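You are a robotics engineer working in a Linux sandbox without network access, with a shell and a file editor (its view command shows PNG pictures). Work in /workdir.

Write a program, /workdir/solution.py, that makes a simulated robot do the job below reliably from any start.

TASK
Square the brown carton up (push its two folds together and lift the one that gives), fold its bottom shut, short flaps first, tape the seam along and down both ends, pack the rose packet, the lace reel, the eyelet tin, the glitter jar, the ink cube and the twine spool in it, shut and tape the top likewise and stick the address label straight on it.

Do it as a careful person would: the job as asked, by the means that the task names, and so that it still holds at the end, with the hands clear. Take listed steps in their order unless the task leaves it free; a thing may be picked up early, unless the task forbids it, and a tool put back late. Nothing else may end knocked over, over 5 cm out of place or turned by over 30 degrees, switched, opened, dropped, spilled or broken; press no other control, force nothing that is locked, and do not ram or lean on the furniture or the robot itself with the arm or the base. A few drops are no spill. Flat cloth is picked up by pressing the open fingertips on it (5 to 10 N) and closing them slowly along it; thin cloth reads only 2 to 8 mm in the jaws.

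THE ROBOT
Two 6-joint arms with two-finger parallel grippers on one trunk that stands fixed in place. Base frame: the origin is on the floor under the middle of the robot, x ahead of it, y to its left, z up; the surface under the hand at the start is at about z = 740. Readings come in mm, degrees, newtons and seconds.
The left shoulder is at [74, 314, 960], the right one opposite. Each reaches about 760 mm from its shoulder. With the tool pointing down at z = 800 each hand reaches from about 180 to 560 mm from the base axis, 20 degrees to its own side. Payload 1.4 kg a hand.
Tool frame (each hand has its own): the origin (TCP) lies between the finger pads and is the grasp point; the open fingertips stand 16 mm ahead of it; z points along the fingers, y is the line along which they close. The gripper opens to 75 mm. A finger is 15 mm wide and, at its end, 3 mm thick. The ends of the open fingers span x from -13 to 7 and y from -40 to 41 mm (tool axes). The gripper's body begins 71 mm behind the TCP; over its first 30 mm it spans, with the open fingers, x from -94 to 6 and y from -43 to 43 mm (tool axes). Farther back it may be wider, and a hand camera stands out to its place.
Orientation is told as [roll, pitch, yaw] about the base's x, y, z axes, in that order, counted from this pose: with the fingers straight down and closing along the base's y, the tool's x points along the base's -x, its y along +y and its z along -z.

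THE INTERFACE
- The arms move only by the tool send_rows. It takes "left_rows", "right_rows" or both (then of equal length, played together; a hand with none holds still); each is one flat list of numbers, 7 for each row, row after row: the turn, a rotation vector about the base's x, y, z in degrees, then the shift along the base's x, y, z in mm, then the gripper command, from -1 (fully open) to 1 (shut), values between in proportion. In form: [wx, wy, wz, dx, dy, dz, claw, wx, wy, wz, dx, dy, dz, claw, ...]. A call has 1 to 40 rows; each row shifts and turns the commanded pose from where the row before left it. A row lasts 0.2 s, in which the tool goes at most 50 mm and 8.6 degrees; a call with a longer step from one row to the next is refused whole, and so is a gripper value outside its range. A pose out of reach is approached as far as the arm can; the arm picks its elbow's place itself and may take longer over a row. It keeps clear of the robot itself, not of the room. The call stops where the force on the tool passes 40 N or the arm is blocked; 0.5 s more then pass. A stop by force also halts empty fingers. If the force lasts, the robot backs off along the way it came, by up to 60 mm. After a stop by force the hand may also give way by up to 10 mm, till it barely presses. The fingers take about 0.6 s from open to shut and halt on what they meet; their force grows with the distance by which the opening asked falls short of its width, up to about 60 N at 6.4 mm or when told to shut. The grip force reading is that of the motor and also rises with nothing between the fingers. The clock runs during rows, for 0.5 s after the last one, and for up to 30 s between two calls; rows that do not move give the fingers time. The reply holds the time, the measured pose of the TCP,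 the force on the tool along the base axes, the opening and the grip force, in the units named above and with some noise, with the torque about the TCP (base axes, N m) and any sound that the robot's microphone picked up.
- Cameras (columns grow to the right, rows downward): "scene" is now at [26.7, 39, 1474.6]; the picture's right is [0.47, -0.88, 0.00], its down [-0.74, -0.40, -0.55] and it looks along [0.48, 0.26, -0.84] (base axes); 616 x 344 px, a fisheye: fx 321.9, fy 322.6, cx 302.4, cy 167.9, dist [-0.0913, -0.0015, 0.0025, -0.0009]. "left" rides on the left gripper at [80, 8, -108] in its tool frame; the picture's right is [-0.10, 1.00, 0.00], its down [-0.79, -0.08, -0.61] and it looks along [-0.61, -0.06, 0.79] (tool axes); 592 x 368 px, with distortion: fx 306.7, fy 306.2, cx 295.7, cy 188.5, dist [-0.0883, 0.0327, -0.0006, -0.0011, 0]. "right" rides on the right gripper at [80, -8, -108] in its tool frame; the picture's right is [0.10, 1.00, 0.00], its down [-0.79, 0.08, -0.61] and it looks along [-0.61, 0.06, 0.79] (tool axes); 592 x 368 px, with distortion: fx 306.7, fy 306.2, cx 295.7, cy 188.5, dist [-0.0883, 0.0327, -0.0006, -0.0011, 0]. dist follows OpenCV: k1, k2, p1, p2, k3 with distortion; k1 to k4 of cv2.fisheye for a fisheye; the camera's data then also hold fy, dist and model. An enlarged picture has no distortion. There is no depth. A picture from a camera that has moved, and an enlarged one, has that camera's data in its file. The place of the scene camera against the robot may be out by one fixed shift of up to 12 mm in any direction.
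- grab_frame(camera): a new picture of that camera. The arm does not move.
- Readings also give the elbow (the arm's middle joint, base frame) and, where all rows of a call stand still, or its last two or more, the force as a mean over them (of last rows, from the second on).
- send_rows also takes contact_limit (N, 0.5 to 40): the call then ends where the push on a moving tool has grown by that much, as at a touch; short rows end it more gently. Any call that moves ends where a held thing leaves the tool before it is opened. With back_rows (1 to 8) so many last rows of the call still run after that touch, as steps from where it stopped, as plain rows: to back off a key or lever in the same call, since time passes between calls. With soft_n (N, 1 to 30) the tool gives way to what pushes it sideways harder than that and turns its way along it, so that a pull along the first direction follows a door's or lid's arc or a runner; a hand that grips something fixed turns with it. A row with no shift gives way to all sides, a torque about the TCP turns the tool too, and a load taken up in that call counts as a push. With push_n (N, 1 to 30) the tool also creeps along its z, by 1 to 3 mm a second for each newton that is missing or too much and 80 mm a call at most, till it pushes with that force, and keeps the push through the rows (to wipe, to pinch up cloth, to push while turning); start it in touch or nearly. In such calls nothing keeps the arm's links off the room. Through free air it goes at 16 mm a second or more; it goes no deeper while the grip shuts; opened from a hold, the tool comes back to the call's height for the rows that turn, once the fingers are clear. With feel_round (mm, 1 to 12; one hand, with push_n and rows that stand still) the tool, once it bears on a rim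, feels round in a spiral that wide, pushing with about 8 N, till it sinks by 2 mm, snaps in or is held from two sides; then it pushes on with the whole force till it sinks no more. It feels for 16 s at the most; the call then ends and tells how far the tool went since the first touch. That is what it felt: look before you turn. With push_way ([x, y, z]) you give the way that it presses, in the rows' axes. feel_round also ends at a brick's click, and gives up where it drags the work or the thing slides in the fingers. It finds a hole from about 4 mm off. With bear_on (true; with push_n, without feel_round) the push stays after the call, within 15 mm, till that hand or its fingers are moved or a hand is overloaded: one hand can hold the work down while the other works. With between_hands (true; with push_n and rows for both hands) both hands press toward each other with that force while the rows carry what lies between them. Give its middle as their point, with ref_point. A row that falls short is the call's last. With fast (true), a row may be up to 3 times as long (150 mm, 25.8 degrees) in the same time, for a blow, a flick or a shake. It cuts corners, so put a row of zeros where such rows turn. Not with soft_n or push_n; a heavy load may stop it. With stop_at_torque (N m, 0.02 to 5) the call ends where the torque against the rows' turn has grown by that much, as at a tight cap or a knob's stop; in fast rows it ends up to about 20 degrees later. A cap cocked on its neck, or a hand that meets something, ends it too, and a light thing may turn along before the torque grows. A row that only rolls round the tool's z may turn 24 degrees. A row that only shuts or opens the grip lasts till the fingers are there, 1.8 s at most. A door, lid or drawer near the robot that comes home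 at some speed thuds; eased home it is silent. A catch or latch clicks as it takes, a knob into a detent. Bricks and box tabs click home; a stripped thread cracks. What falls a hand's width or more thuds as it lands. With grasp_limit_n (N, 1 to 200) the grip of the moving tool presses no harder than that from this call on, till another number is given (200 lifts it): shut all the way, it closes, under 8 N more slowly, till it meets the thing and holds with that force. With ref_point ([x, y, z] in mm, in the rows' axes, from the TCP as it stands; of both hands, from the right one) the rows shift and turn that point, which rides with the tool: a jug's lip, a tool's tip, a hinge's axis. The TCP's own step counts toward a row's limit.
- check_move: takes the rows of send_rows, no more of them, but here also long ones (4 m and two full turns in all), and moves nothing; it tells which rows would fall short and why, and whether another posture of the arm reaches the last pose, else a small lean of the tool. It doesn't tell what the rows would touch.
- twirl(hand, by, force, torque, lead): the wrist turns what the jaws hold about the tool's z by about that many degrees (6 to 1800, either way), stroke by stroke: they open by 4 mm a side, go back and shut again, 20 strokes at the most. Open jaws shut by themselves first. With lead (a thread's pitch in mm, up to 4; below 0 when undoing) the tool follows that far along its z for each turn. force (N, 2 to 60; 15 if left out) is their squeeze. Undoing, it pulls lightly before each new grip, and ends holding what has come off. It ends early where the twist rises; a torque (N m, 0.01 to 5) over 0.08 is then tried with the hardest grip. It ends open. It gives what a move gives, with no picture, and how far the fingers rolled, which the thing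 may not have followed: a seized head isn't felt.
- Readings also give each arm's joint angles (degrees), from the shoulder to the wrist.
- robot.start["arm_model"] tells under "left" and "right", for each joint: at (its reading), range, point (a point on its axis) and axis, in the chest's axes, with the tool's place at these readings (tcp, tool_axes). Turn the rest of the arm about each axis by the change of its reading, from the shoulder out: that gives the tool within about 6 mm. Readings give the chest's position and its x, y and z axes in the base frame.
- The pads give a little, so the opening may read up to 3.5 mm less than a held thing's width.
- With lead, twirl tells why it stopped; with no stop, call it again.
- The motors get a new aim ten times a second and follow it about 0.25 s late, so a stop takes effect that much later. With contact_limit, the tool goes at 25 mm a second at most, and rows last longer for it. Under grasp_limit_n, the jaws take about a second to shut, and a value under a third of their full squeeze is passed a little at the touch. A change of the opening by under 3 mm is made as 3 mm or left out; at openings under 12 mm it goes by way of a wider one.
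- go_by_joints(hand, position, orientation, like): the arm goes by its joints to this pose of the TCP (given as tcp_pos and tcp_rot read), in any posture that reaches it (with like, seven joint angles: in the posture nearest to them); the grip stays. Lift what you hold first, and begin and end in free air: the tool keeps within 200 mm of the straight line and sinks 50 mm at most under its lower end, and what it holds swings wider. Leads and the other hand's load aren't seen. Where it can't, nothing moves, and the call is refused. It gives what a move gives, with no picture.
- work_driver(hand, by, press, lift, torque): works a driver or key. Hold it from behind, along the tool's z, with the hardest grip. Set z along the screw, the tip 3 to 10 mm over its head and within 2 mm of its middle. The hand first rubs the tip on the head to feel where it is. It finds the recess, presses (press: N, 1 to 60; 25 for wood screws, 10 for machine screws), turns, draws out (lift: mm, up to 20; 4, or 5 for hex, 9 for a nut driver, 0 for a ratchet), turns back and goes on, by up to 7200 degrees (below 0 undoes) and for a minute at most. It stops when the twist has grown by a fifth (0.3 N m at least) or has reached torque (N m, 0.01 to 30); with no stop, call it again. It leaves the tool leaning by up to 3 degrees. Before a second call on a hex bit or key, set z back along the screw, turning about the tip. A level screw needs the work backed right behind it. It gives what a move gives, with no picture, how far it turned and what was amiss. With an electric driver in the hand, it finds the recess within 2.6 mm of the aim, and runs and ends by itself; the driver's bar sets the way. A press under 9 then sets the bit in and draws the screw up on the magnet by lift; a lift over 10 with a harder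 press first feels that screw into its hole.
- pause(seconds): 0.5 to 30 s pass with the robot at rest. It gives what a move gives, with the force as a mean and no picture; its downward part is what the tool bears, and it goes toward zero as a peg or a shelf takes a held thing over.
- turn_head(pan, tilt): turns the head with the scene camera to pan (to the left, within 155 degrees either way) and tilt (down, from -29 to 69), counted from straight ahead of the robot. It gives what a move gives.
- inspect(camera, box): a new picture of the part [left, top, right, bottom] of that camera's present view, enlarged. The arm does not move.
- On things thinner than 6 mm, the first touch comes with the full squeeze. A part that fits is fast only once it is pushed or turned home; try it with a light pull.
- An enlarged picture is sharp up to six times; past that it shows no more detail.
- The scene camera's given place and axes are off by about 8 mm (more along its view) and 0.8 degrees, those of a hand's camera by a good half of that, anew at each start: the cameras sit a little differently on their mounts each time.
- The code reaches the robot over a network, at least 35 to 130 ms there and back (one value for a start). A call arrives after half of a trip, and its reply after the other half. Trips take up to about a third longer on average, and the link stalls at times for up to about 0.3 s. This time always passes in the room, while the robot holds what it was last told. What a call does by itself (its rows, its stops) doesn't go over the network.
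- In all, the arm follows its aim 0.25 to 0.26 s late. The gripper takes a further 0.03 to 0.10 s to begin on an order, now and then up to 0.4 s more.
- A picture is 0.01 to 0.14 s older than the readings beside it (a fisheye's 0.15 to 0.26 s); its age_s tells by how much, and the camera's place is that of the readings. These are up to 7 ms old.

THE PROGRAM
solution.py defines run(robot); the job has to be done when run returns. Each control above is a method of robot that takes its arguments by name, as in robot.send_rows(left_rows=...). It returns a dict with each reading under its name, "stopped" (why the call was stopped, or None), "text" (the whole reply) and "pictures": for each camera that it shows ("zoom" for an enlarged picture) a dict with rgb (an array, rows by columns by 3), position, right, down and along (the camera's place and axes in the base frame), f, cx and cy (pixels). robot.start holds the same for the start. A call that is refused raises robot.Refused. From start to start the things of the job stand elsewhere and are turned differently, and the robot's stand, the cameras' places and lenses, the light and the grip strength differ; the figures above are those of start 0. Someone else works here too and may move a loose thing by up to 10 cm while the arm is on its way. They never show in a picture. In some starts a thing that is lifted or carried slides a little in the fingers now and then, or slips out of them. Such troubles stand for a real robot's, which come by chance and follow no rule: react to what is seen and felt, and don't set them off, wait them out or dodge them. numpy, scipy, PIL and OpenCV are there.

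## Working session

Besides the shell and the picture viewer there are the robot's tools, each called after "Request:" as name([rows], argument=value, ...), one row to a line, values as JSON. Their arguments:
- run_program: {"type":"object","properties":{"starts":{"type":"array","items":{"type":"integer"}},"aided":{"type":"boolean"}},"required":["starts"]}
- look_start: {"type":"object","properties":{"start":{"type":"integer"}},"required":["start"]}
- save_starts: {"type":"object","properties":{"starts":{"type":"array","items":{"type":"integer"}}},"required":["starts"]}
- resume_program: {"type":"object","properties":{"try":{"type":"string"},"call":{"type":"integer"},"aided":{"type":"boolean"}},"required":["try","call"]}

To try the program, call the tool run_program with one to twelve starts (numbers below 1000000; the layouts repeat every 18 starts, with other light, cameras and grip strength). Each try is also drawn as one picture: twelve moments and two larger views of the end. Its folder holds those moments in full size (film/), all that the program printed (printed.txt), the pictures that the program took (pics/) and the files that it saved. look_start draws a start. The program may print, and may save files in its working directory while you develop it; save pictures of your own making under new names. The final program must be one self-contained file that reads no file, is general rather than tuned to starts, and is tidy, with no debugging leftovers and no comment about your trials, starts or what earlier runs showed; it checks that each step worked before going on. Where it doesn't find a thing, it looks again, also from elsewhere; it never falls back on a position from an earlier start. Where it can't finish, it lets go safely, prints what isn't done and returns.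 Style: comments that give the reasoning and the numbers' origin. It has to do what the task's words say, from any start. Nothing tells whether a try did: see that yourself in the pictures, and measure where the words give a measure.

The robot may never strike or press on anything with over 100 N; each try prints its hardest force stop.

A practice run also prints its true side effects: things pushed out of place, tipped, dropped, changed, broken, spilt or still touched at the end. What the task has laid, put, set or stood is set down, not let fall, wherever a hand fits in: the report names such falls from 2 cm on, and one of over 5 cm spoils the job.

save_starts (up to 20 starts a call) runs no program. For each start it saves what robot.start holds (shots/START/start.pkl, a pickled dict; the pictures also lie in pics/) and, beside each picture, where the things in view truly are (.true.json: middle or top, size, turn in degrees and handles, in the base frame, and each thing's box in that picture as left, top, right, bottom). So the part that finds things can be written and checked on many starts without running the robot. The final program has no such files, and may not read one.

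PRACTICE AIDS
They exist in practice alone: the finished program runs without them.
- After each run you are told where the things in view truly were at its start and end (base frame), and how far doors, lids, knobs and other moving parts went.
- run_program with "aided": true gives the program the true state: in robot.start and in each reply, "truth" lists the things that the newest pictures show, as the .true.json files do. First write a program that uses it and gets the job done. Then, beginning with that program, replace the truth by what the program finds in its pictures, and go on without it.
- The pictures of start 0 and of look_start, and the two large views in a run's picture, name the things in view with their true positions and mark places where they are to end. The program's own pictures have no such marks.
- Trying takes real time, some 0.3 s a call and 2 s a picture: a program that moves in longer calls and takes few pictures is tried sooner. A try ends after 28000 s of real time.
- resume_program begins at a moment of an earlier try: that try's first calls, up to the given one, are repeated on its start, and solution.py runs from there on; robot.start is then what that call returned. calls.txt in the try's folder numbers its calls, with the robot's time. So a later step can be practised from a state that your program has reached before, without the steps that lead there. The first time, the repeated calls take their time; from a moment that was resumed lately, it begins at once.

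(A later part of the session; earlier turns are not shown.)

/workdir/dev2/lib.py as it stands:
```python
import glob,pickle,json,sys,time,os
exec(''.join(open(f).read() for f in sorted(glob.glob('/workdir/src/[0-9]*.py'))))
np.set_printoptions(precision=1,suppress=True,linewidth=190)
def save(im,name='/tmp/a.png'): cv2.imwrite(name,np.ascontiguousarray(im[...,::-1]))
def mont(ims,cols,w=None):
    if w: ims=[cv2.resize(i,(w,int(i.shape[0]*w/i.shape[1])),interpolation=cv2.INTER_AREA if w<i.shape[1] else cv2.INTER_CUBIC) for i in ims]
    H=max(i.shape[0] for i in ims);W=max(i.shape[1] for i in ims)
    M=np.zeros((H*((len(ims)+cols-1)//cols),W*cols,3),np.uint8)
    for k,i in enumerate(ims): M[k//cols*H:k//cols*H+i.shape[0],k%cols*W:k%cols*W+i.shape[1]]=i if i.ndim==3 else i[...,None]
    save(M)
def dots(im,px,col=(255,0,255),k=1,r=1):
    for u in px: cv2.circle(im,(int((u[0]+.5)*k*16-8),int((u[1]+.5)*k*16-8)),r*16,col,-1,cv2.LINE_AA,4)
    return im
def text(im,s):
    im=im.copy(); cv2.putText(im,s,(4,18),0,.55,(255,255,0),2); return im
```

```bash
cd /workdir; cat src/12_tape.py
```

```text
# --------------------------------------------------------------------------------- taping

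GUN_BALLS = vec((-45, 0, 0, 18), (0, 0, 0, 18), (55, 30, 0, 30), (127, 28, 0, 56), (185, -15, 0, 38), (228, -22, 0, 36))
ON_WALL = LENGTH / 2 + BOARD + ROLLER_RADIUS
RIPS = 17                             # tape leaves its roll audibly every 20 mm: 3 times on each end, 11 or 12 on top


class GunGrip:
    """How the right hand holds the gun's handle: `along` it, and leaning toward the roller.

    It comes from above while the gun lies `rolled` over; for reach it may be `askew` round the handle.
    """

    def __init__(self, along, lean, camera_side, rolled=0, askew=0):
        self.camera_side, self.rolled, self.askew = camera_side, rolled, askew
        self.axes = turn(EX, -rolled) @ tool_axes(vec(sin(lean), 0, -cos(lean)), camera_side * EX)
        self.tip = along * EX + TIP_AHEAD * self.axes[:, 2]
        self.width = 30 if rolled % 180 else 22
        self.opening = self.width + 34

    def laying(self):
        """The same hold for laying the gun down.  One that lay rolled over is turned so far that it
        topples onto its plate, or from its back onto its reel; the lower finger has little room then."""
        other = copy.copy(self)
        other.askew, other.rolled = 0, {0: 0, 90: 30, 180: 257, 270: -25, -90: -25}[self.rolled]
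        other.opening = 46 if self.rolled else self.opening     # the handle's diagonal is 38
        return other

    def at(self, origin, axes, borne=1):
        aim = Aim(origin + axes @ self.tip, axes @ self.axes)
        return aim.pushing(borne * GUN_WEIGHT * EZ, origin + axes @ GUN_MIDDLE)

    def lying(self, place, lift=0, borne=0):
        origin, axes = Gun.resting(place, self.rolled)
        return self.at(origin + (lift + 4 * bool(self.rolled % 90)) * EZ, axes @ turn(EX, self.askew), borne)

    def rolling(self, roller, axes, force=ZERO):
        return self.at(roller - axes @ ROLLER, axes).pushing(force, roller)

    def gun_in(self, pose):
        """The gun's origin and axes, given the hand's pose."""
        axes = pose.axes @ self.axes.T
        return pose.tip - axes @ self.tip, axes

    def cargo(self):
        return np.c_[(GUN_BALLS[:, :3] - self.tip) @ self.axes, GUN_BALLS[:, 3]]


# Taping needs the camera toward the roller, and for that the gun has to lie turned to the left.
# As it lies at first it takes another grip, more upright the nearer it is to the base plate.
TAPING_GRIP = GunGrip(40, 22, 1)
CARRYING_GRIPS = [GunGrip(30, lean, -1) for lean in (25, 12, 0, -10, 35)]


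class Taping(Folding):
    """Handles the tape gun.  It is drawn toward the robot, nose down."""

    gun_home = gun_rest = None        # where it belongs, and where it waits between the seams
    reel_as_taken = None
    passes, taped = 0, False          # over the seam in hand, and whether the last one sounded right
    rolling = 9                       # N on the roller; tape takes hold from about 6 N

    def gun_ease(self, grip, *places, spare=2):
        """Room for a grip on the gun.  A few mm too little can be borne, but a want of reach cannot."""
        aims = [grip.lying(place, *at) for place in places for at in ((), (90,), (45, 1))]
        aims += [aims[0].back(45), aims[1].back(45)] if grip.rolled % 90 else []
        reach = min(self.right.solve(aim.tip, aim.axes)[1] for aim in aims)
        return min(self.fits(self.right, aims, grip.opening, [self.gun.name]), 10 * (reach - spare))

    def carrying_grip(self, *places):
        return max(CARRYING_GRIPS, key=lambda grip: min(12, self.gun_ease(grip, *places)))

    def room_for_gun(self, place):
        terrain, radii = self.rig.terrain, GUN_BALLS[:, 3]
        centres = place(0, 0, TABLE + 10) + GUN_BALLS[:, :3] @ place.axes.T
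        return min((terrain.distance(centres) - radii).min(),
                   (self.rig.obstacles["feeder"][0].distance(centres) - radii).min(),
                   (norm((centres - self.work)[:, :2]) - radii).min() - 150,                   # the turning carton
                   terrain.read(terrain.to_edge, centres[3:]).min() - 25)

    def choose_gun_rest(self):
        """A free place beside the work where both grips reach the gun."""
        grips, rated = (self.carrying_grip(self.gun.place), TAPING_GRIP), []
        for x, y, yaw in grid(np.arange(250, 400, 15), np.arange(-500, -360, 15), (55, 65, 75)).reshape(-1, 3):
            place = Place(vec(x, y, 0), yaw)
            room = self.room_for_gun(place)
            if room > 3:
                rated.append((min(room, 15, *(self.gun_ease(grip, place) for grip in grips))
                              - norm(place.centre - vec(300, -410, 0)) / 50 - abs(yaw - 65) / 10, place))
        rating, place = max(rated, key=lambda pair: pair[0], default=(-9, None))
        if rating < -2:
            raise Trouble("there is no room to lay the tape gun ready")
        return place

    def see_gun(self):
        gun = self.gun
        if not gun.fallen and not gun.rolled:
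            with contextlib.suppress(Trouble):
                return self.look_for(gun)
        self.rig.park()
        view = self.eyes.survey((170, -820), (830, -60))
        gun.rolled, place = self.eyes.find_fallen_gun(view, gun, vec(420, -430, 0), self.carton.plates())
        self.note(gun, place)
        if not gun.rolled:
            self.look_for(gun)

    def plan_gun_move(self, goal):
        """A grip and a place: the goal itself, or for a gun that lies badly a stage on the way there."""
        gun, arm = self.gun, self.right
        grip = self.carrying_grip(gun.place, goal)
        if not gun.rolled and self.gun_ease(grip, gun.place, goal) > -3:
            return grip, goal

        def takes(grip):
            aim = grip.lying(gun.place)
            centres, radii = arm.balls(arm.solve(aim.tip, aim.axes)[0], grip.opening)
            return (-aim.axes[2, 2] > cos(52) and self.gun_ease(grip, gun.place) > -2          # flatter, the hand meets the table
                    and (gun.blocks()[1].distance(centres) - radii).min() > -8)

        grips = {}
        for along, askew, side, lean in itertools.product((25, 0, -25), (0, 12, -12, 24, -24), (-1, 1), (25, 12, 0, 38, -12, -25, 50, 62)):
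            if (side, lean) not in grips and (along + 62) * sin(lean) < 56 and takes(grip := GunGrip(along, lean, side, gun.rolled, askew)):
                grips[side, lean] = grip
        places = [Place(vec(x, y, 0), yaw) for x, y, yaw in
                  grid(np.arange(260, 540, 35), np.arange(-580, -220, 40), np.arange(-175, 180, 20)).reshape(-1, 3)]
        for least in (30, 5):                                   # a gun that topples needs room
            for place in sorted(places, key=lambda place: np.dot(place.off(self.gun_rest), (1, 2))):
                if self.room_for_gun(place) > least:
                    for grip in grips.values():
                        if self.gun_ease(grip.laying(), place) > 0:
                            return grip, place
        raise Trouble("the tape gun lies where the hand gets no hold on it")

    def take_gun(self, grip):
        rig, arm, gun = self.rig, self.right, self.gun
        for _ in range(3):
            # The fingers hide the gun from the hand's camera unless the hand stands off to that side.
            lookout = grip.lying(gun.place, 135).shifted(70 * grip.camera_side * gun.place.u + 20 * gun.place.v)
            if gun.rolled or arm.room(lookout) < 0:
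                rig.travel(arm, grip.lying(gun.place, 90), grip.opening)
                break
            rig.travel(arm, lookout, FULL_OPEN)
            if self.still_there(arm, gun):
                break
        if self.gun_ease(grip, gun.place, spare=-0.5) < -5:
            raise Trouble("the tape gun has been moved out of this grip's reach")
        self.gun_home = self.gun_home or gun.place
        arm.jaws = grip.opening
        rig.move(arm, grip.lying(gun.place, 80), grip.lying(gun.place, 40), step=20)
        rig.settle(arm, within=1)
        rig.move(arm, grip.lying(gun.place))
        rig.settle(arm, within=1.5)
        if grip.askew:                                          # the jaws roll it straight, and that lifts it
            rig.grip(arm, 0, GENTLE)
            rig.shift(arm, 12 * EZ, step=4)
        if abs(rig.grip(arm, 0) - grip.width) > 4 + abs(grip.askew) / 3:
            raise Trouble("the fingers missed the tape gun's handle")
        self.reel_as_taken = self.reel_in_hand()
        rig.move(arm, grip.lying(gun.place, 15 if grip.askew else 3, 1), grip.lying(gun.place, 60, 1), step=8, rest=1)
        arm.take(gun, grip.cargo(), functools.partial(self.lay_gun, grip, gun.place))
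        rig.obstacles[gun.name] = []

    def reel_in_hand(self):
        """How many pixels the reel's red hub reaches down into the hand's picture; about 3 to a mm."""
        view = self.eyes.take(self.right)
        return (self.eyes.likeness(view, view.rgb[:80, 170:330], GLARING_RED) > 0.5).sum(0).mean()

    def lay_gun(self, grip, place):
        rig, arm = self.rig, self.right
        rig.travel(arm, grip.lying(place, 60, 1))
        rig.move(arm, grip.lying(place, 30, 1))
        rig.settle(arm, within=1.5)
        # It meets the table early if it has slid in the fingers.
        rig.move(arm, grip.lying(place, 0, 1), grip.lying(place), step=4, may_stop=True, contact_limit=20)
        rig.grip(arm, grip.opening)
        arm.release()
        self.gun.rolled = grip.rolled
        self.note(self.gun, place)
        if grip.rolled % 90:
            rig.leave(arm, -arm.aim.axes[:, 2], 110)
        rig.leave(arm, EZ, 90)

    def bring_gun(self, goal):
        for _ in range(6):
            self.see_gun()
            distance, twist = self.gun.place.off(goal)
            if distance < 18 and twist < 8 and not self.gun.rolled:
                return
            grip, place = self.plan_gun_move(goal)
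            self.take_gun(grip)
            self.lay_gun(grip.laying(), place)
        raise Trouble("the tape gun does not come to lie where it is wanted")

    def return_gun(self):
        self.bring_gun(self.gun_home)

    def tape_shut(self, centre):
        """Folds the long flaps and tapes them; False if both jam on the short ones."""
        if not self.gun_home:
            self.see_gun()
            self.gun_rest = self.choose_gun_rest()
        self.bring_gun(self.gun_rest)
        if not self.taped:
            if not self.shut_longs(centre):
                return False
            self.take_gun(TAPING_GRIP)
            self.passes += 1
            self.taped = self.tape_seam() >= RIPS or self.passes > 1
            self.lay_gun(TAPING_GRIP, self.gun_rest)
        self.see_carton()
        taped, self.taped = self.taped and self.taped_share() > 0.9, False
        if not taped:
            self.rolling = max(self.rolling, 12)
            raise Trouble("the tape did not take hold all the way")
        self.passes = 0
        return True

    def shut_longs(self, centre):
        folded = self.see_longs()
        if max(folded.values()) < 30:
            self.crease_longs()
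            folded = self.see_longs()
        if max(folded.values()) < 30:
            return False
        for _ in range(3 if min(folded.values()) > 30 else 0):
            distance, twist = self.seam().off(Place(centre, 0))
            if distance < 25 and twist < 8 and self.right.room(TAPING_GRIP.rolling(*self.roller_at(ON_WALL + 16, -54, 75))) > 5:
                break
            self.slide_to(Place(centre, -0.5 * self.seam().yaw))     # the fingertips slip by a third of their turn
        self.hold_shut(folded)
        return True

    def taped_share(self):
        """On how much of the upper seam the scene camera sees tape, which is yellower than the flaps."""
        place = self.seam()
        points = place.centre + grid(np.arange(-108, 109, 9), (-8, 8, -60, 60), [self.carton.top])[:, :, 0] @ place.axes.T
        view = self.eyes.take(around=[place(u, v, self.carton.top) for u in (-140, 140) for v in (-110, 110)])
        yellow = self.eyes.hues(view, sample(view.rgb, view.pixels(points)))[..., 1]
        return np.mean(yellow[:, :2].min(1) - np.median(yellow[:, 2:]) > 0.17)

    def hold_down(self, v):
        """Sets the shut left hand on the carton's top, `v` to the left of the seam."""
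        rig, place = self.rig, self.seam()
        aim = Aim(place(-40, v, self.carton.top + 3), leaning(-place.v, 46, -place.u))
        rig.move(self.left, aim.shifted(20 * EZ), aim.shifted(6 * EZ), step=10)
        rig.bear(self.left, aim, -20 * EZ)
        return self.left.aim

    def roller_at(self, u, z, slope):
        """The roller's middle, `z` above the seam, and the axes of the gun with its handle raised by `slope`."""
        place = self.seam()
        return place(u, 0, self.carton.top + z), place.axes @ turn(EY, slope) @ turn(EX, 90)

    def tape_seam(self):
        """Up the far wall, along the top and down the near wall; tells how many rips were heard."""
        rig, left, right, place, grip = self.rig, self.left, self.right, self.seam(), TAPING_GRIP
        drift = np.zeros((2, 3))      # a shift and a turn that keep the roller on its track
        before = rig.heard("rip")

        def roll(u, z, slope, push=ZERO, step=4):
            roller, axes = self.roller_at(u, z, slope)
            rig.follow({right: [grip.rolling(roller + drift[0], spin(drift[1]) @ axes, push)],
                        left: [hold.pushing(-0.7 * at_height(push, 0))]}, step=step)
            origin, axes = grip.gun_in(right.pose)
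            missing = roller - origin - axes @ ROLLER
            if right.width < 15:
                raise Trouble("the tape gun slipped out of the fingers")
            if norm(missing) > 25:                              # it keeps within 10 mm
                raise Trouble("the tape gun's roller does not find the carton where it should be")
            drift[0] = np.clip(drift[0] + 0.5 * (missing - push * (missing @ push) / (push @ push + 1e-9)), -12, 12)
            drift[1] = np.clip(drift[1] + 0.5 * np.degrees(np.cross(axes[:, 2], -place.v)), -5, 5)
            self.rolled(grip, u, z, slope, (round(push @ place.u), round(push[2])), drift.ravel())
            return -missing[2]

        def press(way, due, *stops):
            """Rolls a stretch, and once more and harder if the rips that are due have not come."""
            while True:
                for stop in stops:
                    roll(*stop, self.rolling * way)
                if rig.heard("rip") - before >= due or self.rolling >= 15:
                    return
                self.rolling += 3

        def along_top(*pairs):
            for pair in pairs:
                press(-EZ, 3 + (114 - pair[-1]) // 20, *[(u, ROLLER_RADIUS, np.interp(u, (-108, 60), (40, 70))) for u in pair])

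        hold = left.aim.pushing(-6 * EZ)
        roller, axes = self.roller_at(120, 40, 60)
        rig.travel(right, grip.rolling(roller - 130 * place.v, axes))
        way_in = (135, 36, 60), (162, 10, 63), (157, -25, 71), (152, -54, 75)
        for stop in way_in:
            roll(*stop, step=15)
        slid = self.reel_in_hand() - self.reel_as_taken
        self.mark("slid%.1f" % slid)
        if abs(slid) > 6:                                       # another light makes up to 3
            for stop in way_in[-2::-1]:
                roll(*stop, step=15)
            raise Trouble("the tape gun has slid in the fingers")
        roll(ON_WALL, -54, 75, -3 * place.u)
        for due, heights in enumerate(((-54,), (-46, -37, -28), (-21, -14)), 1):
            press(-place.u, due, *[(ON_WALL, z, 75) for z in heights])
        # The end walls jut out under the flaps, and a roller that cuts a corner gets caught there.
        roll(ON_WALL, -12, 74, -place.u)
        roll(ON_WALL + 3, 18, 68, step=6)
        roll(106, 20, 68, step=6)
        roll(106, ROLLER_RADIUS, 70, -4 * EZ)
        along_top((104, 90), (76, 62))
        self.mark("half")
        # The tape holds the flaps now, and the left hand makes way.
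        rig.lift_off(left, 20 * EZ + 12 * place.v)
        left.jaws = 0
        rig.shift(left, 50 * place.v)
        hold = self.hold_down(60)
        along_top(*np.linspace(48, -108, 12).reshape(-1, 2))
        # Pressed on within 8 mm of the top, the roller climbs back over the edge; so the top is felt.
        level = roll(-112, ROLLER_RADIUS, 40, -EZ)
        rig.lift_off(left, 20 * EZ)
        hold = self.hold_down(12)                               # held aside, the carton would turn away
        roll(-ON_WALL - 4, 14, 40, step=6)
        roll(-ON_WALL - 10, level - 16, 40, step=6)
        roll(-ON_WALL, level - 15, 40, 3 * place.u)
        for due, heights in enumerate(((-16,), (-24, -34), (-43, -52)), RIPS - 2):
            press(place.u, due, *[(-ON_WALL, level + z, 42) for z in heights])
        self.mark("near")
        rips = rig.heard("rip") - before
        for slope in (48, 54, 60):                              # this brings the blade down on the tape
            roll(-ON_WALL, level - 49, slope, 5 * place.u)
        for u, z in ((-150, -50), (-165, -20), (-165, 40)):
            roll(u, z, 62, step=8)
        rig.lift_off(left, 60 * EZ + 60 * place.v)
        self.mark("taped")
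        return rips

    def rolled(self, *a):
        pass
```

```bash
cd /workdir; ls runs/113_start206/pics | tail -24 | tr '\n' ' '; tail -32 runs/113_start206/calls.txt | cut -c1-200; ls runs/113_start204/ runs/113_start204/film; cat dev2/v.py; cd dev2; python3 v.py 2 900 ../runs/113_start204/pics/387_zoom.png ../runs/113_start204/pics/388_zoom.png ../runs/113_start204/pics/389_zoom.png ../runs/113_start204/pics/390_zoom.png
```

```text
399_zoom.json 399_zoom.png 400_zoom.json 400_zoom.png 401_zoom.json 401_zoom.png 402_zoom.json 402_zoom.png 404_zoom.json 404_zoom.png 405_zoom.json 405_zoom.png 406_zoom.json 406_zoom.png 407_zoom.json 407_zoom.png 409_zoom.json 409_zoom.png 410_zoom.json 410_zoom.png 411_zoom.json 411_zoom.png 412_zoom.json 412_zoom.png 335 755.8 s send_rows
336 757.8 s send_rows
337 757.9 s grab_frame
338 760.7 s send_rows
339 769.2 s send_rows
340 771.8 s pause
341 773.2 s send_rows
342 777.4 s send_rows
343 782.8 s send_rows
344 783.6 s go_by_joints
345 790.0 s send_rows
346 790.8 s go_by_joints
347 790.8 s inspect
348 790.9 s inspect
349 791.0 s inspect
350 791.1 s inspect
351 799.2 s pause
352 799.3 s inspect
353 799.4 s inspect
354 799.5 s inspect
355 799.6 s inspect
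356 807.1 s pause
357 807.2 s inspect
358 807.3 s inspect
359 807.4 s inspect
360 807.5 s inspect
361 814.9 s pause
362 815.0 s inspect
363 815.1 s inspect
364 815.2 s inspect
365 815.2 s inspect
366 823.3 s pause
runs/113_start204/:
calls.txt
film
film.png
pics
printed.txt
solution.py

runs/113_start204/film:
00_0s.png
01_21s.png
02_65s.png
03_96s.png
04_138s.png
05_199s.png
06_275s.png
07_320s.png
08_447s.png
09_563s.png
10_751s.png
11_815s.png
exec(open('/workdir/dev2/lib.py').read())
import sys
fs=sys.argv[3:]
mont([text(cv2.imread(f)[...,::-1],os.path.basename(f)) for f in fs],int(sys.argv[1]),int(sys.argv[2]))
```

View /workdir/runs/113_start204/film.png

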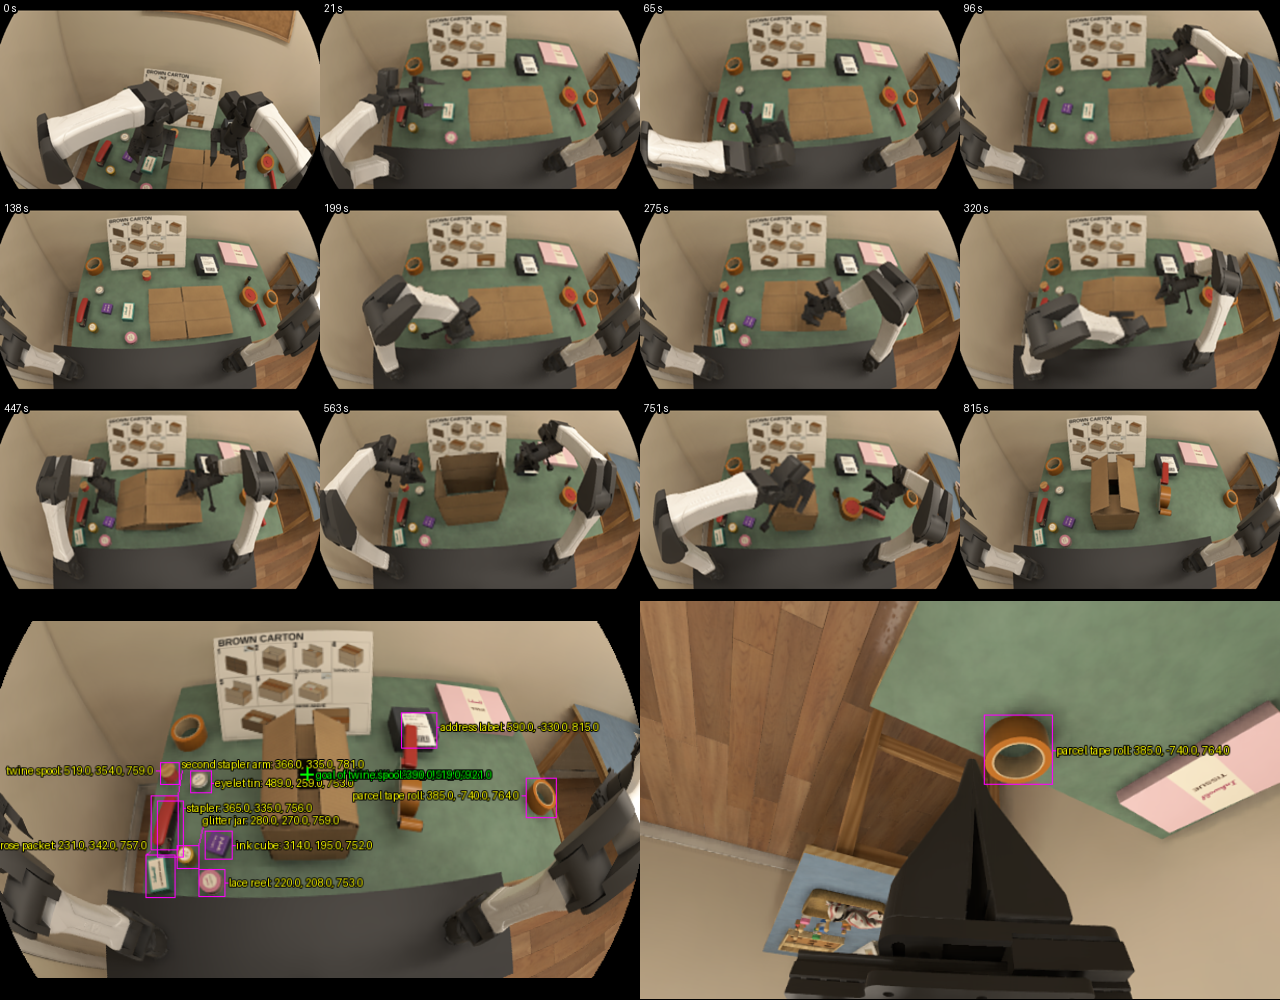

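View /workdir/runs/113_start206/film.png

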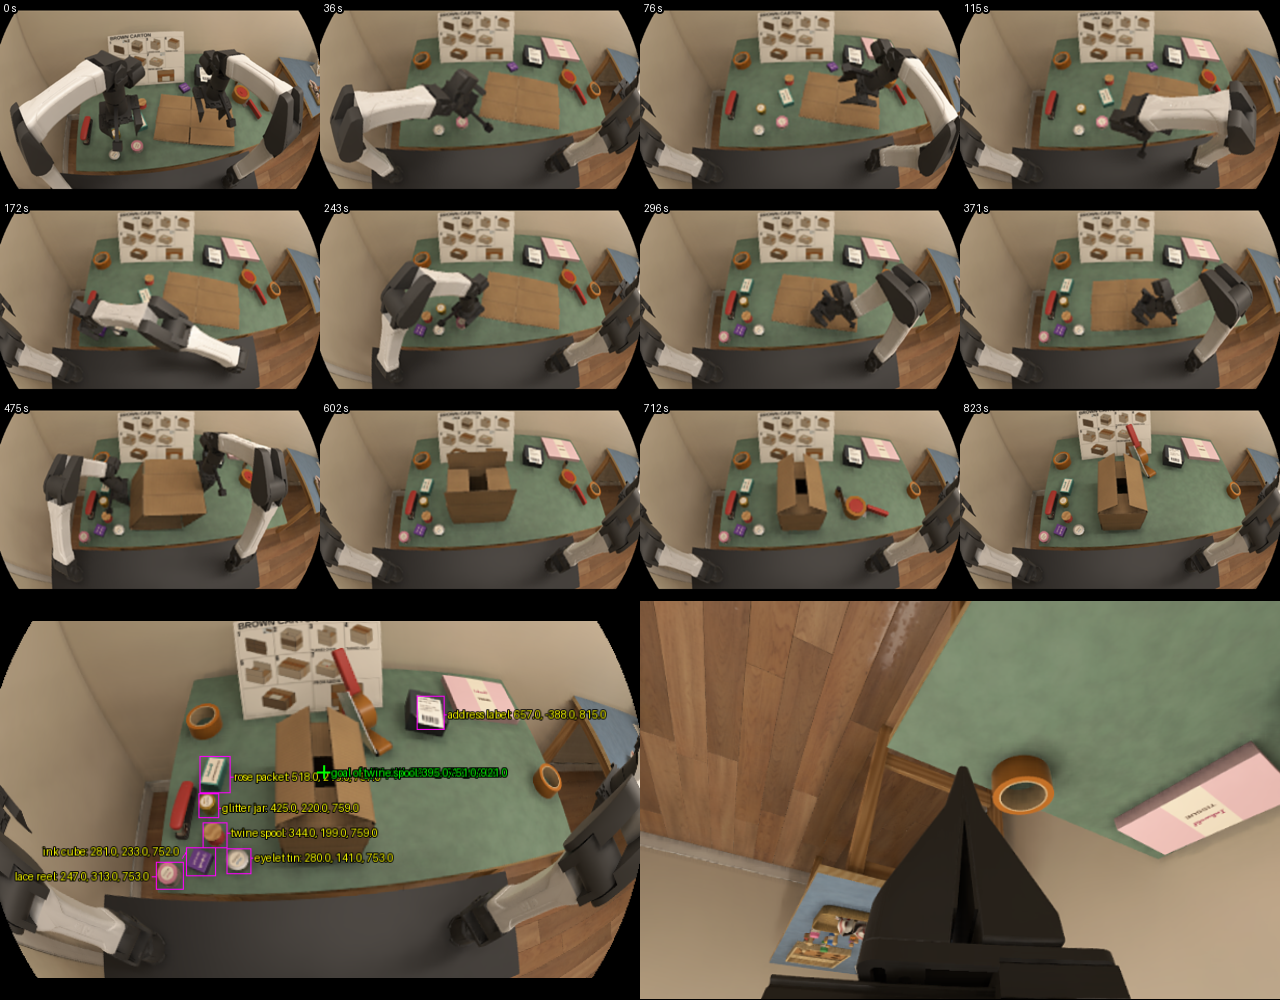

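```bash
cd /workdir; for d in runs/113_start*; do echo $d $(stat -c %y $d/pics/$(ls $d/pics | head -1) | cut -c12-19) $(stat -c %y $d/film.png | cut -c12-19); done; nproc; cd dev2; python3 v.py 2 800 ../runs/113_start204/pics/38[7-9]_zoom.png ../runs/113_start204/pics/390_zoom.png ../runs/113_start206/pics/409_zoom.png ../runs/113_start206/pics/41[0-2]_zoom.png; sed -n 160,268p ../src/06_eyes.py
```

```text
runs/113_start200 00:00:00 00:00:00
runs/113_start201 00:00:00 00:00:00
runs/113_start202 00:00:00 00:00:00
runs/113_start203 00:00:00 00:00:00
runs/113_start204 00:00:00 00:00:00
runs/113_start205 00:00:00 00:00:00
runs/113_start206 00:00:00 00:00:00
runs/113_start207 00:00:00 00:00:00
runs/113_start208 00:00:00 00:00:00
runs/113_start209 00:00:00 00:00:00
runs/113_start210 00:00:00 00:00:00
runs/113_start211 00:00:00 00:00:00
2
        sides = profiles(view.rgb.astype(np.float32), found, across, vec(-4, 7))
        good = (view.shows(points, 10) & (np.abs(offsets) < reach)
                & self.is_board(view, sides[:, 0]) & self.is_table(view, sides[:, 1]))
        return outline[good], found[good], across[good]

    def viewpoints(self, arm, place, count):
        """Postures, as unlike as can be, in which a hand's camera sees much of the flat carton."""
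        lens = self.register(self.rig.robot.start["pictures"][arm.name], None)
        start_tip, start_axes = read_pose(self.rig.robot.start, arm)
        start_tip = start_tip + TIP_AHEAD * start_axes[:, 2]
        outline, normals = flat_outline()
        outline = place.centre + outline @ place.axes.T
        random = np.random.default_rng(1)
        postures = random.uniform((-20, -20, 40, -10, 35, -105), (85, 70, 150, 80, 145, 105), (20000, 6))
        tips, axes = arm.chain(postures)[:2]
        near = (axes[:, 2, 2] < -0.4) & (tips[:, 2] < 1020) & (tips[:, 0] > 220) & (tips[:, 2] > 840)
        postures, tips, axes = postures[near], tips[near], axes[near]
        usable = []
        for i in np.flatnonzero(self.rig.gap(arm, postures, FULL_OPEN) > 25):
            rotation = axes[i] @ start_axes.T
            view = lens.moved(rotation, tips[i] - rotation @ start_tip)
            seen = (view.shows(outline, 25) & (view.pixels(outline)[:, 1] < 175)    # above the fingers
                    & (norm(outline - view.position) < 520))
            if min((seen & (np.abs(normals[:, k]) > 0.5)).sum() for k in (0, 1)) >= 16:
                usable.append(postures[i])
        if len(usable) < count:
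            raise Trouble(f"the {arm.name} hand's camera gets no view of the carton")
        usable, weights = np.array(usable), vec(1, 1, 1, 1, 1, 0.6)
        chosen, tour = [usable.mean(0)], [arm.joints]
        while len(chosen) <= count:
            apart = norm((usable[:, None] - chosen) * weights).min(1)
            chosen.append(usable[apart.argmax()])
        chosen = chosen[1:]
        while chosen:
            tour.append(chosen.pop(int(np.argmin(norm((chosen - tour[-1]) * weights)))))
        return tour[1:]

    def trace_flat(self, view, place):
        """The flat carton's edges in a view whose pose is still some degrees out; None if lost."""
        outline, normals = flat_outline()
        points, normals = place.centre + outline @ place.axes.T, normals @ place.axes.T
        pixels, across = across_edges(view, points, np.cross(normals, EZ), normals)
        board = np.pad(self.is_board(view, view.rgb), 1).astype(np.float32)
        table = np.pad(self.is_table(view, view.rgb), 1).astype(np.float32)
        shifts = grid(np.arange(-90, 91, 3), np.arange(-90, 91, 3)).reshape(-1, 1, 2)
        scores = (sample(board, pixels - 9 * across + shifts) * sample(table, pixels + 9 * across + shifts)).sum(1)
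        right, down = np.degrees(shifts[np.argmax(scores - norm(shifts[:, 0]) / 30), 0] / view.focal)
        view = view.nudged(np.r_[ZERO, view.axes @ vec(down, -right, 0)])
        values = np.zeros(6)
        for reach in (28, 20, 12, 6, 3, 3):
            edges = self.flat_edges(view.nudged(values), place, reach)
            if len(edges[0]) < 15:
                return None
            values = fit(lambda v: outline_misses(view.nudged(v), place, edges), values,
                         vec(25, 25, 25, 5, 5, 5), reach / 3, rounds=2)
        return edges if np.median(np.abs(outline_misses(view.nudged(values), place, edges))) < 0.5 else None

    def fingertip_pixels(self, views):
        """The open fingers' topmost points; only the fingers are dark in most of a hand's views."""
        grey = np.percentile([view.rgb.mean(2) for view in views], 75, axis=0).astype(np.float32)
        found = []
        for expected in self.tip_pixels(views[0]):
            window = expected + grid(*[np.arange(-25, 25, 0.125)] * 2)[..., ::-1]
            patch = sample(grey, window)
            dark = patch < (np.percentile(patch, 5) + np.median(patch[:80])) / 2
            parts = cv2.connectedComponents(dark.astype(np.uint8))[1]
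            finger = window[parts == np.bincount(parts[-1], dark[-1]).argmax()]
            top = finger[:, 1].min()
            found.append((finger[finger[:, 1] < top + 1, 0].mean(), top))
        return np.array(found)

    def tip_pixels(self, view):
        tip, tool = view.arm.chain(view.reading + view.arm.error(view.load))[:2]
        return self.corrected(view).pixels(tip + TIP_CORNERS @ tool.T)

    def calibrate(self, views, place):
        """Fits the flat carton's place and all errors of arms and cameras to its outline.

        The carton's known size and the table's height fix the scale and the level, and the
        two shoulders fix the rest.  Spreads are the errors that the robot's description gives.
        """
        def apply(values):
            self.errors["scene"] = values[3:9]
            lean, chest = spin(vec(*values[9:11], 0)), vec(0, 0, 960)
            for arm, own in zip(self.rig.arms, values[12:].reshape(2, 3, 6)):
                arm.trunk = lean, chest - lean @ chest + values[11] * EZ
                arm.offsets, self.errors[arm.name], arm.sag = own[0], own[1], SAG + own[2]
            return place.moved(values)

        def misses(values):
            at = apply(values)
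            return np.concatenate([outline_misses(self.corrected(view), at, edges) for view, edges in traced]
                                  + [(self.tip_pixels(view) - found).ravel() for view, found in tips] * 12)

        traced = [(view, self.trace_flat(self.corrected(view), place)) for view in views]
        traced = [(view, edges) for view, edges in traced if edges]
        for camera, least in (("scene", 1), ("left", 6), ("right", 6)):
            if sum(view.camera == camera for view, _ in traced) < least:
                raise Trouble(f"the {camera} camera does not make out the flat carton")
        by_hand = [[view for view in views if view.arm is arm] for arm in self.rig.arms]
        tips = [(own[0], self.fingertip_pixels(own)) for own in by_hand]
        per_arm = [2] * 6 + [2] * 3 + [0.3] * 3 + [0.001, 0.02, 0.02, 0.06, 0.1, 0.001]
        spreads = vec(30, 30, 6, 9, 9, 9, 0.8, 0.8, 0.8, 0.5, 1, 4, *per_arm, *per_arm)
        values = np.zeros(len(spreads))
        for scale in (20, 5, 2, 1.5):
            values = fit(misses, values, spreads, scale, rounds=2)
        if np.median(np.abs(misses(values))) > 0.7:
            raise Trouble("the cameras' pictures of the flat carton do not agree")
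        return apply(values)
```

```bash
cd /workdir; sed -n 1,317p src/07_things.py
```

```text
# --------------------------------------------------------------------------- loose things

# Colours as Cameras.hues gives them (the table is zero): the mean, and how far from it counts.
WHITE = vec((0.17, -0.12, 0.55), (0.12, 0.12, 0.28))
PALE = vec((0.19, -0.11, 0.20), (0.12, 0.11, 0.70))
TEAL = vec((-0.30, -0.09, -0.10), (0.20, 0.14, 0.80))
PINK = vec((0.55, -0.29, 0.08), (0.18, 0.14, 0.45))
GOLD = vec((0.45, 0.65, -0.25), (0.25, 0.33, 0.70))
PURPLE = vec((0.57, -0.80, -0.60), (0.33, 0.40, 1.00))
GLARING_PURPLE = vec((0.40, -0.62, -0.30), (0.30, 0.38, 1.00))
WOOD = vec((0.41, 0.25, 0.07), (0.14, 0.15, 0.40))
RED = vec((1.25, -0.08, -0.90), (0.42, 0.25, 0.90))
GLARING_RED = vec((1.05, -0.08, -0.70), (0.50, 0.21, 1.10))
ORANGE = vec((0.64, 0.80, -0.30), (0.22, 0.40, 1.00))
BOARD_COLOUR = vec((0.42, 0.21, -0.50), (0.20, 0.19, 3.00))
BLACK = vec((0.20, -0.15, -1.50), (0.25, 0.20, 0.75))


class Patch:
    """A level disc (size: radius) or rectangle (size: half sides) of one colour on a thing."""

    def __init__(self, colour, height, size, centre=(0, 0), hole=None):
        self.colour, self.height, self.size, self.centre, self.hole = colour, height, size, centre, hole
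        self.radius = norm(vec(*centre)) + norm(np.atleast_1d(size))

    def pattern(self, cells, cell):
        """Weights that score 1 where the patch has its colour and a 4 mm rim round it has not."""
        def beyond(size):
            return norm(cells - self.centre) - size if np.isscalar(size) else (np.abs(cells - self.centre) - size).max(-1)

        outward = beyond(self.size)
        if self.hole is not None:
            outward = np.maximum(outward, -beyond(self.hole))
        inside = np.clip(0.5 - outward / cell, 0, 1)
        rim = np.clip(0.5 - (outward - 4) / cell, 0, 1) - inside
        inside *= 0.1 + np.exp(np.minimum(outward, 0) / 4)        # the edge tells most about the place
        return (inside / inside.sum() - rim / rim.sum()).astype(np.float32)


class Thing:
    """Something to be found and handled.

    It looks the same when turned by `symmetry` (0 if round).  A match has to score `least`,
    which is about two thirds of what it scores in plain view.  A hand's camera looks for the
    patches `close_up`, if there are any.
    """

    def __init__(self, name, size, symmetry, least, patches, close_up=None):
        self.name, self.size, self.symmetry = name, vec(*size), symmetry
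        self.least, self.patches, self.close_up = least, patches, close_up or patches
        self.hard_to_see = self.fallen = False
        self.least_room = 1           # that a grasp must leave; it grows when the hand has met something
        self.radius = norm(self.size[:2]) / 2 if symmetry else size[0] / 2
        self.height = size[2]
        self.place = None

    def outline(self, place):
        """Points round its foot."""
        square = vec(*[point for point in itertools.product((-1, 0, 1), (-1, 0, 1), [0]) if any(point)])
        return place(0, 0, TABLE + 10) + (square if self.symmetry else unit(square)) * self.size / 2 @ place.axes.T

    def blocks(self, place=None):
        """A box round it, or two crossed ones for a round thing."""
        place, half = place or self.place, self.size / 2
        if self.symmetry:
            return [Block(place(0, 0, TABLE + half[2]), place.axes, half)]
        return [Block(place(0, 0, TABLE + half[2]), turn(EZ, yaw), half * (0.95, 0.5, 1)) for yaw in (0, 60, 120)]


ROLLER, ROLLER_RADIUS = vec(234, -33, 0), 12.5
GUN_MIDDLE, GUN_WEIGHT = vec(125, 10, -5), 4.8


class Gun(Thing):
    """The tape gun.  Its frame: the handle's middle, u toward the roller, z up as it lies on its plate.

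    After a fall it may rest otherwise, turned about its handle by `rolled`.  On its reel it
    rocks over either onto its nose, which counts as -90, or onto its handle, which counts as 270.
    """

    rolled = 0

    def blocks(self, place=None):
        origin, axes = self.resting(place or self.place, self.rolled)
        parts = ((3, 0, 65, 13), (127, 28, 50, 50), (205, -16, 42, 32), (52, 38, 18, 28))
        return [Block(origin + axes @ vec(u, v, 0), axes, (a, b, 29)) for u, v, a, b in parts]

    @staticmethod
    @functools.lru_cache
    def body():
        """Points that fill it, and for each whether it is red (1), orange (2) or neither (3)."""
        points = grid(np.arange(-62, 247, 2.5), np.arange(-46, 81, 2.5), np.linspace(-29, 29, 24)).reshape(-1, 3)
        (u, v, z), reel = points.T, norm(points[:, :2] - (127, 27.5))
        plate = (z < -26) & (u > 50) & (v < np.minimum(35, 170 - 0.85 * u)) & (v > -15 - 0.11 * u) & (u < 236)
        tape = (reel < 52) | ((np.abs(v - 300 + 1.45 * u) < 4) & (u > 165) & (u < 222))
        parts = np.select([plate | (norm(points[:, :2] - ROLLER[:2]) < ROLLER_RADIUS),
                           (reel < 36) | ((u < 62) & (np.abs(v) < 11.5) & (np.abs(z) < 15)), tape & (np.abs(z) < 24)], [3, 1, 2])
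        return points[parts > 0], parts[parts > 0]

    @staticmethod
    @functools.lru_cache
    def settled(rolled):
        """Its handle's height and its axes at the slope that brings its centre of gravity lowest."""
        options = turn(EY, np.arange(-25, 55 if rolled <= 180 else 0, 0.5)) @ turn(EX, rolled)
        heights = -(Gun.body()[0] @ options[:, 2].T).min(0)
        best = np.argmin(heights + options[:, 2] @ GUN_MIDDLE)
        return heights[best], options[best]

    @staticmethod
    def resting(place, rolled):
        height, axes = Gun.settled(rolled)
        return place(0, 0, TABLE + height), place.axes @ axes


def things_of_the_job():
    """Sizes and marks as measured in pictures."""
    return (
        Thing("rose packet", (85, 52, 34), 180, 0.45,
              [Patch(WHITE, 34, (37, 21)), Patch(TEAL, 34, (42.5, 26), hole=(37, 21))]),
        Thing("lace reel", (54, 54, 26), 0, 0.57, [Patch(WHITE, 26, 17.5), Patch(PINK, 26, 27, hole=17.5)]),
        Thing("eyelet tin", (52, 52, 26), 0, 0.6, [Patch(PALE, 26, 25.5)]),
        Thing("ink cube", (50, 50, 24), 90, 0.28, [Patch(PURPLE, 24, (25, 25)), Patch(PURPLE, 2, (25, 25))],
              [Patch(GLARING_PURPLE, 24, (25, 25)), Patch(GLARING_PURPLE, 2, (25, 25))]),
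        Thing("glitter jar", (45, 45, 39), 0, 0.52, [Patch(WHITE, 40, 16), Patch(GOLD, 40, 22.5, hole=16)],
              [Patch(PALE, 40, 16), Patch(GOLD, 40, 22.5, hole=16)]),
        Thing("twine spool", (46, 46, 38), 0, 0.65, [Patch(WOOD, 38, 23)]),
        Gun("tape gun", (307, 125, 58), 360, 0.45,
            [Patch(RED, 57, 36, (127, 27.5)), Patch(BLACK, 55, 12.5, (233, -33)), Patch(RED, 42, (62, 12), (3, 0))],
            [Patch(GLARING_RED, 57, 36, (127, 27.5)), Patch(GLARING_RED, 42, (62, 12), (3, 0))]),
        Thing("address label", (114, 76, 75), 180, 0.55, [Patch(WHITE, 75, (57, 38))]))


class Terrain:
    """Where the table ends and where it holds things that are none of the job's."""

    XS, YS, CELL = np.arange(120, 880, 4), np.arange(-860, 620, 4), 4
    HEIGHT = TABLE + 62               # of the stapler, the tallest of those near the work

    def __init__(self, eyes, survey, known):
        points = grid(self.XS, self.YS, [TABLE])[:, :, 0]
        bare = eyes.is_table(survey, eyes.plan_view(survey, self.XS, self.YS)).astype(np.uint8)
        table = np.zeros_like(bare)
        cv2.fillConvexPoly(table, cv2.convexHull(cv2.findNonZero(cv2.morphologyEx(bare, cv2.MORPH_OPEN, np.ones((7, 7))))), 1)
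        for block in known:
            grown = Block(block.centre, block.axes, block.half + 8)
            bare |= np.isfinite(grown.entry(survey.position, points - survey.position))
        others = cv2.morphologyEx((1 - bare) & (table | (points[..., 0] > 620)), cv2.MORPH_OPEN, np.ones((4, 4)))
        self.to_edge, self.to_others = (self.CELL * (cv2.distanceTransform(free, cv2.DIST_L2, 5) - 0.5)
                                        for free in (table, 1 - others))
        self.near_edge = float(points[:, np.abs(self.YS + 50) < 200][table[:, np.abs(self.YS + 50) < 200] > 0, 0].min())

    def read(self, distances, points):
        return sample(distances, (points[..., 1::-1] - (self.YS[0], self.XS[0])) / self.CELL)

    def distance(self, points):
        return np.hypot(np.maximum(self.read(self.to_others, points), 0), np.maximum(points[..., 2] - self.HEIGHT, 0))


class Eyes(Cameras):
    """Finds things in pictures."""

    def likeness(self, view, rgb, colour):
        spread = colour[1] * ((1.25, 1.25, 2.2) if view.arm else 1)         # a hand shades what it looks at
        red, blue, green = self.table_hues[view.camera] + colour[0]
        lit = 1.2 * np.exp(green + vec(red, 0, -blue))                      # in strong light it washes out
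        misses = self.hues(view, rgb) - colour[0]
        miss = np.minimum(*[(((misses - shift) / spread)**2).sum(-1) for shift in (0, hue(np.minimum(lit, 255)) - hue(lit))])
        return (1 / (1 + miss**3)).astype(np.float32)

    def match(self, view, thing, centre, reach, cell, yaws, base=TABLE, taken=()):
        """Lays each patch's plane out flat and slides the patch over it: best score and place."""
        patches = thing.close_up if view.arm else thing.patches
        span = int(max(patch.radius for patch in patches) / cell) + int(6 / cell)
        ticks = [np.arange(-n - span, n + span + 1) * cell for n in (np.ones(2) * reach / cell).astype(int)]
        xs, ys = centre[0] + ticks[0], centre[1] + ticks[1]
        cells = grid(*[np.arange(-span, span + 1) * cell] * 2)
        letters = np.ones((1 + 2 * int(1.6 / cell),) * 2)         # closing wipes out the print
        maps = [cv2.morphologyEx(self.likeness(view, self.plan_view(view, xs, ys, base + patch.height), patch.colour),
                                 cv2.MORPH_CLOSE, letters) for patch in patches]
        spots = grid(xs[span:-span], ys[span:-span], [TABLE])[:, :, 0]
        free = np.ones(spots.shape[:2], bool)
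        for block in taken:
            free &= block.distance(spots) > 10
        best = (-1, None)
        for yaw in yaws:
            own = cells @ Place(ZERO, yaw).axes[:2, :2]
            scores = free * np.mean([cv2.matchTemplate(image, patch.pattern(own, cell), cv2.TM_CCORR)
                                     for image, patch in zip(maps, patches)], 0)
            if scores.max() > best[0]:
                best = scores.max(), Place(spots[np.unravel_index(scores.argmax(), free.shape)], yaw)
        return best

    def find(self, view, thing, centre, reach, yaws=None, base=TABLE, taken=()):
        """A thing's place within `reach` of a point, coarsely and then finely; None if not there."""
        size = max(patch.radius for patch in thing.patches)
        step = 200 / size if thing.symmetry else 0                # degrees that move its rim 3.5 mm
        low, high = yaws or (0, thing.symmetry)
        place = self.match(view, thing, centre, reach, 2, np.arange(low, high + 0.1, step or 1), base, taken)[1]
        for reach, cell, part in ((5, 1, 0.33), (2, 0.5, 0.1)):
            turns = np.unique(place.yaw + step * part * np.arange(-3, 4))
            score, place = self.match(view, thing, place.centre, reach, cell, turns, base)
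        self.score = score
        return place if score > thing.least * (0.8 if view.arm else 1) else None

    def match_body(self, view, gun, rolled, centre, reach, cell, yaws, hiding):
        """Draws the gun as the camera would see it against the table, and slides that over the picture."""
        def on_table(points):
            return eye + (points - eye) * (eye[2] - TABLE) / (eye[2] - points[:, 2:])

        eye, (points, parts), span = view.position, gun.body(), int(380 / cell)
        ticks = np.arange(-int(reach / cell) - span, int(reach / cell) + span + 1) * cell
        xs, ys = centre[0] + ticks, centre[1] + ticks
        spots, rgb = grid(xs, ys, [TABLE])[:, :, 0], self.plan_view(view, xs, ys)
        plain = np.isinf([block.entry(eye, spots - eye) for block in hiding]).all(0)
        image = np.stack([plain * self.likeness(view, rgb, colour) for colour in (RED, ORANGE)], -1)
        upward = np.argsort(points @ gun.settled(rolled)[1][2])             # what is higher is drawn later
        best = (-1, None)
        for yaw in yaws:
            origin, axes = gun.resting(Place(centre, yaw), rolled)
            cells = np.clip((on_table(origin + points[upward] @ axes.T) - centre) / cell, -span, span)
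            rows, columns, _ = np.round(cells).astype(int).T + span
            drawn = np.zeros((2 * span + 1,) * 2, np.uint8)
            drawn[rows, columns] = parts[upward]
            near = cv2.dilate(drawn, np.ones((5, 5))) > 0
            pattern = np.stack([(2.0 * (drawn == k) - near) / (drawn == k).sum() / 2 for k in (1, 2)], -1)
            scores = cv2.matchTemplate(image, pattern.astype(np.float32), cv2.TM_CCORR)
            if scores.max() > best[0]:
                best = scores.max(), Place(spots[span:, span:][np.unravel_index(scores.argmax(), scores.shape)], yaw)
        return best

    def find_fallen_gun(self, view, gun, centre, hiding):
        """How far the gun is rolled over, and its place."""
        found = []
        for rolled in (0, 90, 180, 270, -90):
            place = self.match_body(view, gun, rolled, centre, 340, 6, range(0, 360, 8), hiding)[1]
            found.append((*self.match_body(view, gun, rolled, place.centre, 30, 3, place.yaw + np.arange(-9, 10, 1.5), hiding), rolled))
        score, place, rolled = max(found, key=lambda match: match[0])
        self.found = found
        if score < 0.42:                                        # right poses score over 0.5, wrong ones up to 0.4
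            raise Trouble("the tape gun is not to be seen")
        return rolled, place

    def contour(self, view, carton):
        """The carton's outline in a view: plate numbers, points in the plates' frames, and for each
        the way along the edge and the way out.  Only points that nothing hides or backs are kept."""
        plates, rows = carton.plates(), []
        for number, plate in enumerate(plates):
            eye = (view.position - plate.centre) @ plate.axes
            for along, out, side, face in itertools.product((0, 1), (0, 1), (-1, 1), (-1, 1)):
                if along != out and (eye[out] * side > plate.half[out]) != (eye[2] * face > plate.half[2]):
                    count = int(plate.half[along] / 4)
                    points = np.zeros((count, 3)) + plate.half * (side * np.eye(3)[out] + face * EZ)
                    points[:, along] = np.linspace(4 - plate.half[along], plate.half[along] - 4, count)
                    rows += [np.r_[number, point, np.eye(3)[along], side * np.eye(3)[out] + face * EZ] for point in points]
        rows = np.array(rows)
        points, tangents, normals = on_plates(plates, rows)
        pixels, across = across_edges(view, points, tangents, 0.3 * normals)
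        rays = view.rays(pixels + 2 * across)
        clear = np.isinf([plate.entry(view.position, view.rays(pixels + k * across)) for plate in plates for k in (2, 7)]).all(0)
        for arm in self.rig.arms:
            centres, radii = arm.balls(arm.joints)
            clear &= (norm(np.cross(rays[:, None], centres - view.position)) > radii + 6).all(1)
        return rows[clear & view.shows(points, 8)]

    def fit_carton(self, view, carton, loose, reach, most_twist):
        """Shifts, turns and bends the carton's model onto its outline; also tells what share of that fits."""
        board = cv2.GaussianBlur(self.likeness(view, cv2.GaussianBlur(view.rgb, (0, 0), 0.8), BOARD_COLOUR), (0, 0), 0.8)

        def outline(model, rows):
            points, tangents, normals = on_plates(model.plates(), rows)
            return across_edges(view, points, tangents, 0.3 * normals)

        rows = self.contour(view, carton)
        points, across = on_plates(carton.plates(), rows)[0], outline(carton, rows)[1]
        shifts = grid(*[np.arange(-reach, reach + 1, 5)] * 2, [0]).reshape(-1, 1, 3)
        best = (-1, None)
        for twist in np.linspace(-most_twist, most_twist, max(11, most_twist // 3 + 1)):
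            pixels = view.pixels(carton.place.centre + (points - carton.place.centre) @ turn(EZ, twist).T + shifts)
            scores = (sample(board, pixels - 7 * across) * (1 - sample(board, pixels + 7 * across))).sum(1)
            if scores.max() > best[0]:
                best = scores.max(), carton.but(place=carton.place.moved((*shifts[scores.argmax(), 0, :2], twist)))
        carton, values = best[1], np.zeros(8)
        spreads = vec(15, 15, 5, *[15 if name in loose else 1 for name in ("corner", "short", "short", "long", "long")])
        for pixel_reach in (25, 16, 9, 5, 3):
            rows = self.contour(view, carton.varied(values))
            pixels, across = outline(carton.varied(values), rows)
            steps = np.arange(-pixel_reach - 2, pixel_reach + 2.1, 0.5)
            offsets, heights = steepest(-np.gradient(profiles(board, pixels, across, steps), 0.5, axis=1), steps, pixel_reach)
            good = (heights > 0.12) & (np.abs(offsets) < pixel_reach)
            if good.sum() < 20:
                return 0, None
            found = (pixels + offsets[:, None] * across)[good]
            values = fit(lambda v: ((view.pixels(on_plates(carton.varied(v).plates(), rows[good])[0]) - found) * across[good]).sum(1),
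                         values, spreads, pixel_reach / 2.5, rounds=2)
        self.score, self.seen = good.mean(), (view, pixels, good)
        return good.mean(), carton.varied(values)

    def survey(self, low=(170, -820), high=(830, 570)):
        """Enlarged scene pictures of a part of the table, joined as if seen straight down."""
        counts = np.ceil(np.subtract(high, low) / 380).astype(int)
        xs, ys = (np.linspace(a, b, n + 1) for a, b, n in zip(low, high, counts))
        return self.stitch([self.take(around=grid(xs[i:i + 2] + (-15, 15), ys[j:j + 2] + (-15, 15), [TABLE]).reshape(-1, 3))
                            for i in range(counts[0]) for j in range(counts[1])], low, high)

    def stitch(self, tiles, low, high, cell=0.7):
        xs, ys = np.arange(low[0], high[0] + 90, cell), np.arange(low[1] - 60, high[1] + 60, cell)
        rgb = 0
        for view in [self.corrected(self.latest["scene"])] + tiles:
            plan = self.plan_view(view, xs, ys)
            rgb = np.where(plan.any(-1, keepdims=True), plan, rgb)
        x, y, z = view.position
        joined = View(dict(rgb=rgb, position=view.position, right=EY, down=EX, along=-EZ, f=(z - TABLE) / cell,
                           cx=(y - ys[0]) / cell, cy=(x - xs[0]) / cell))
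        joined.camera, joined.arm = "scene", None
        return joined
```

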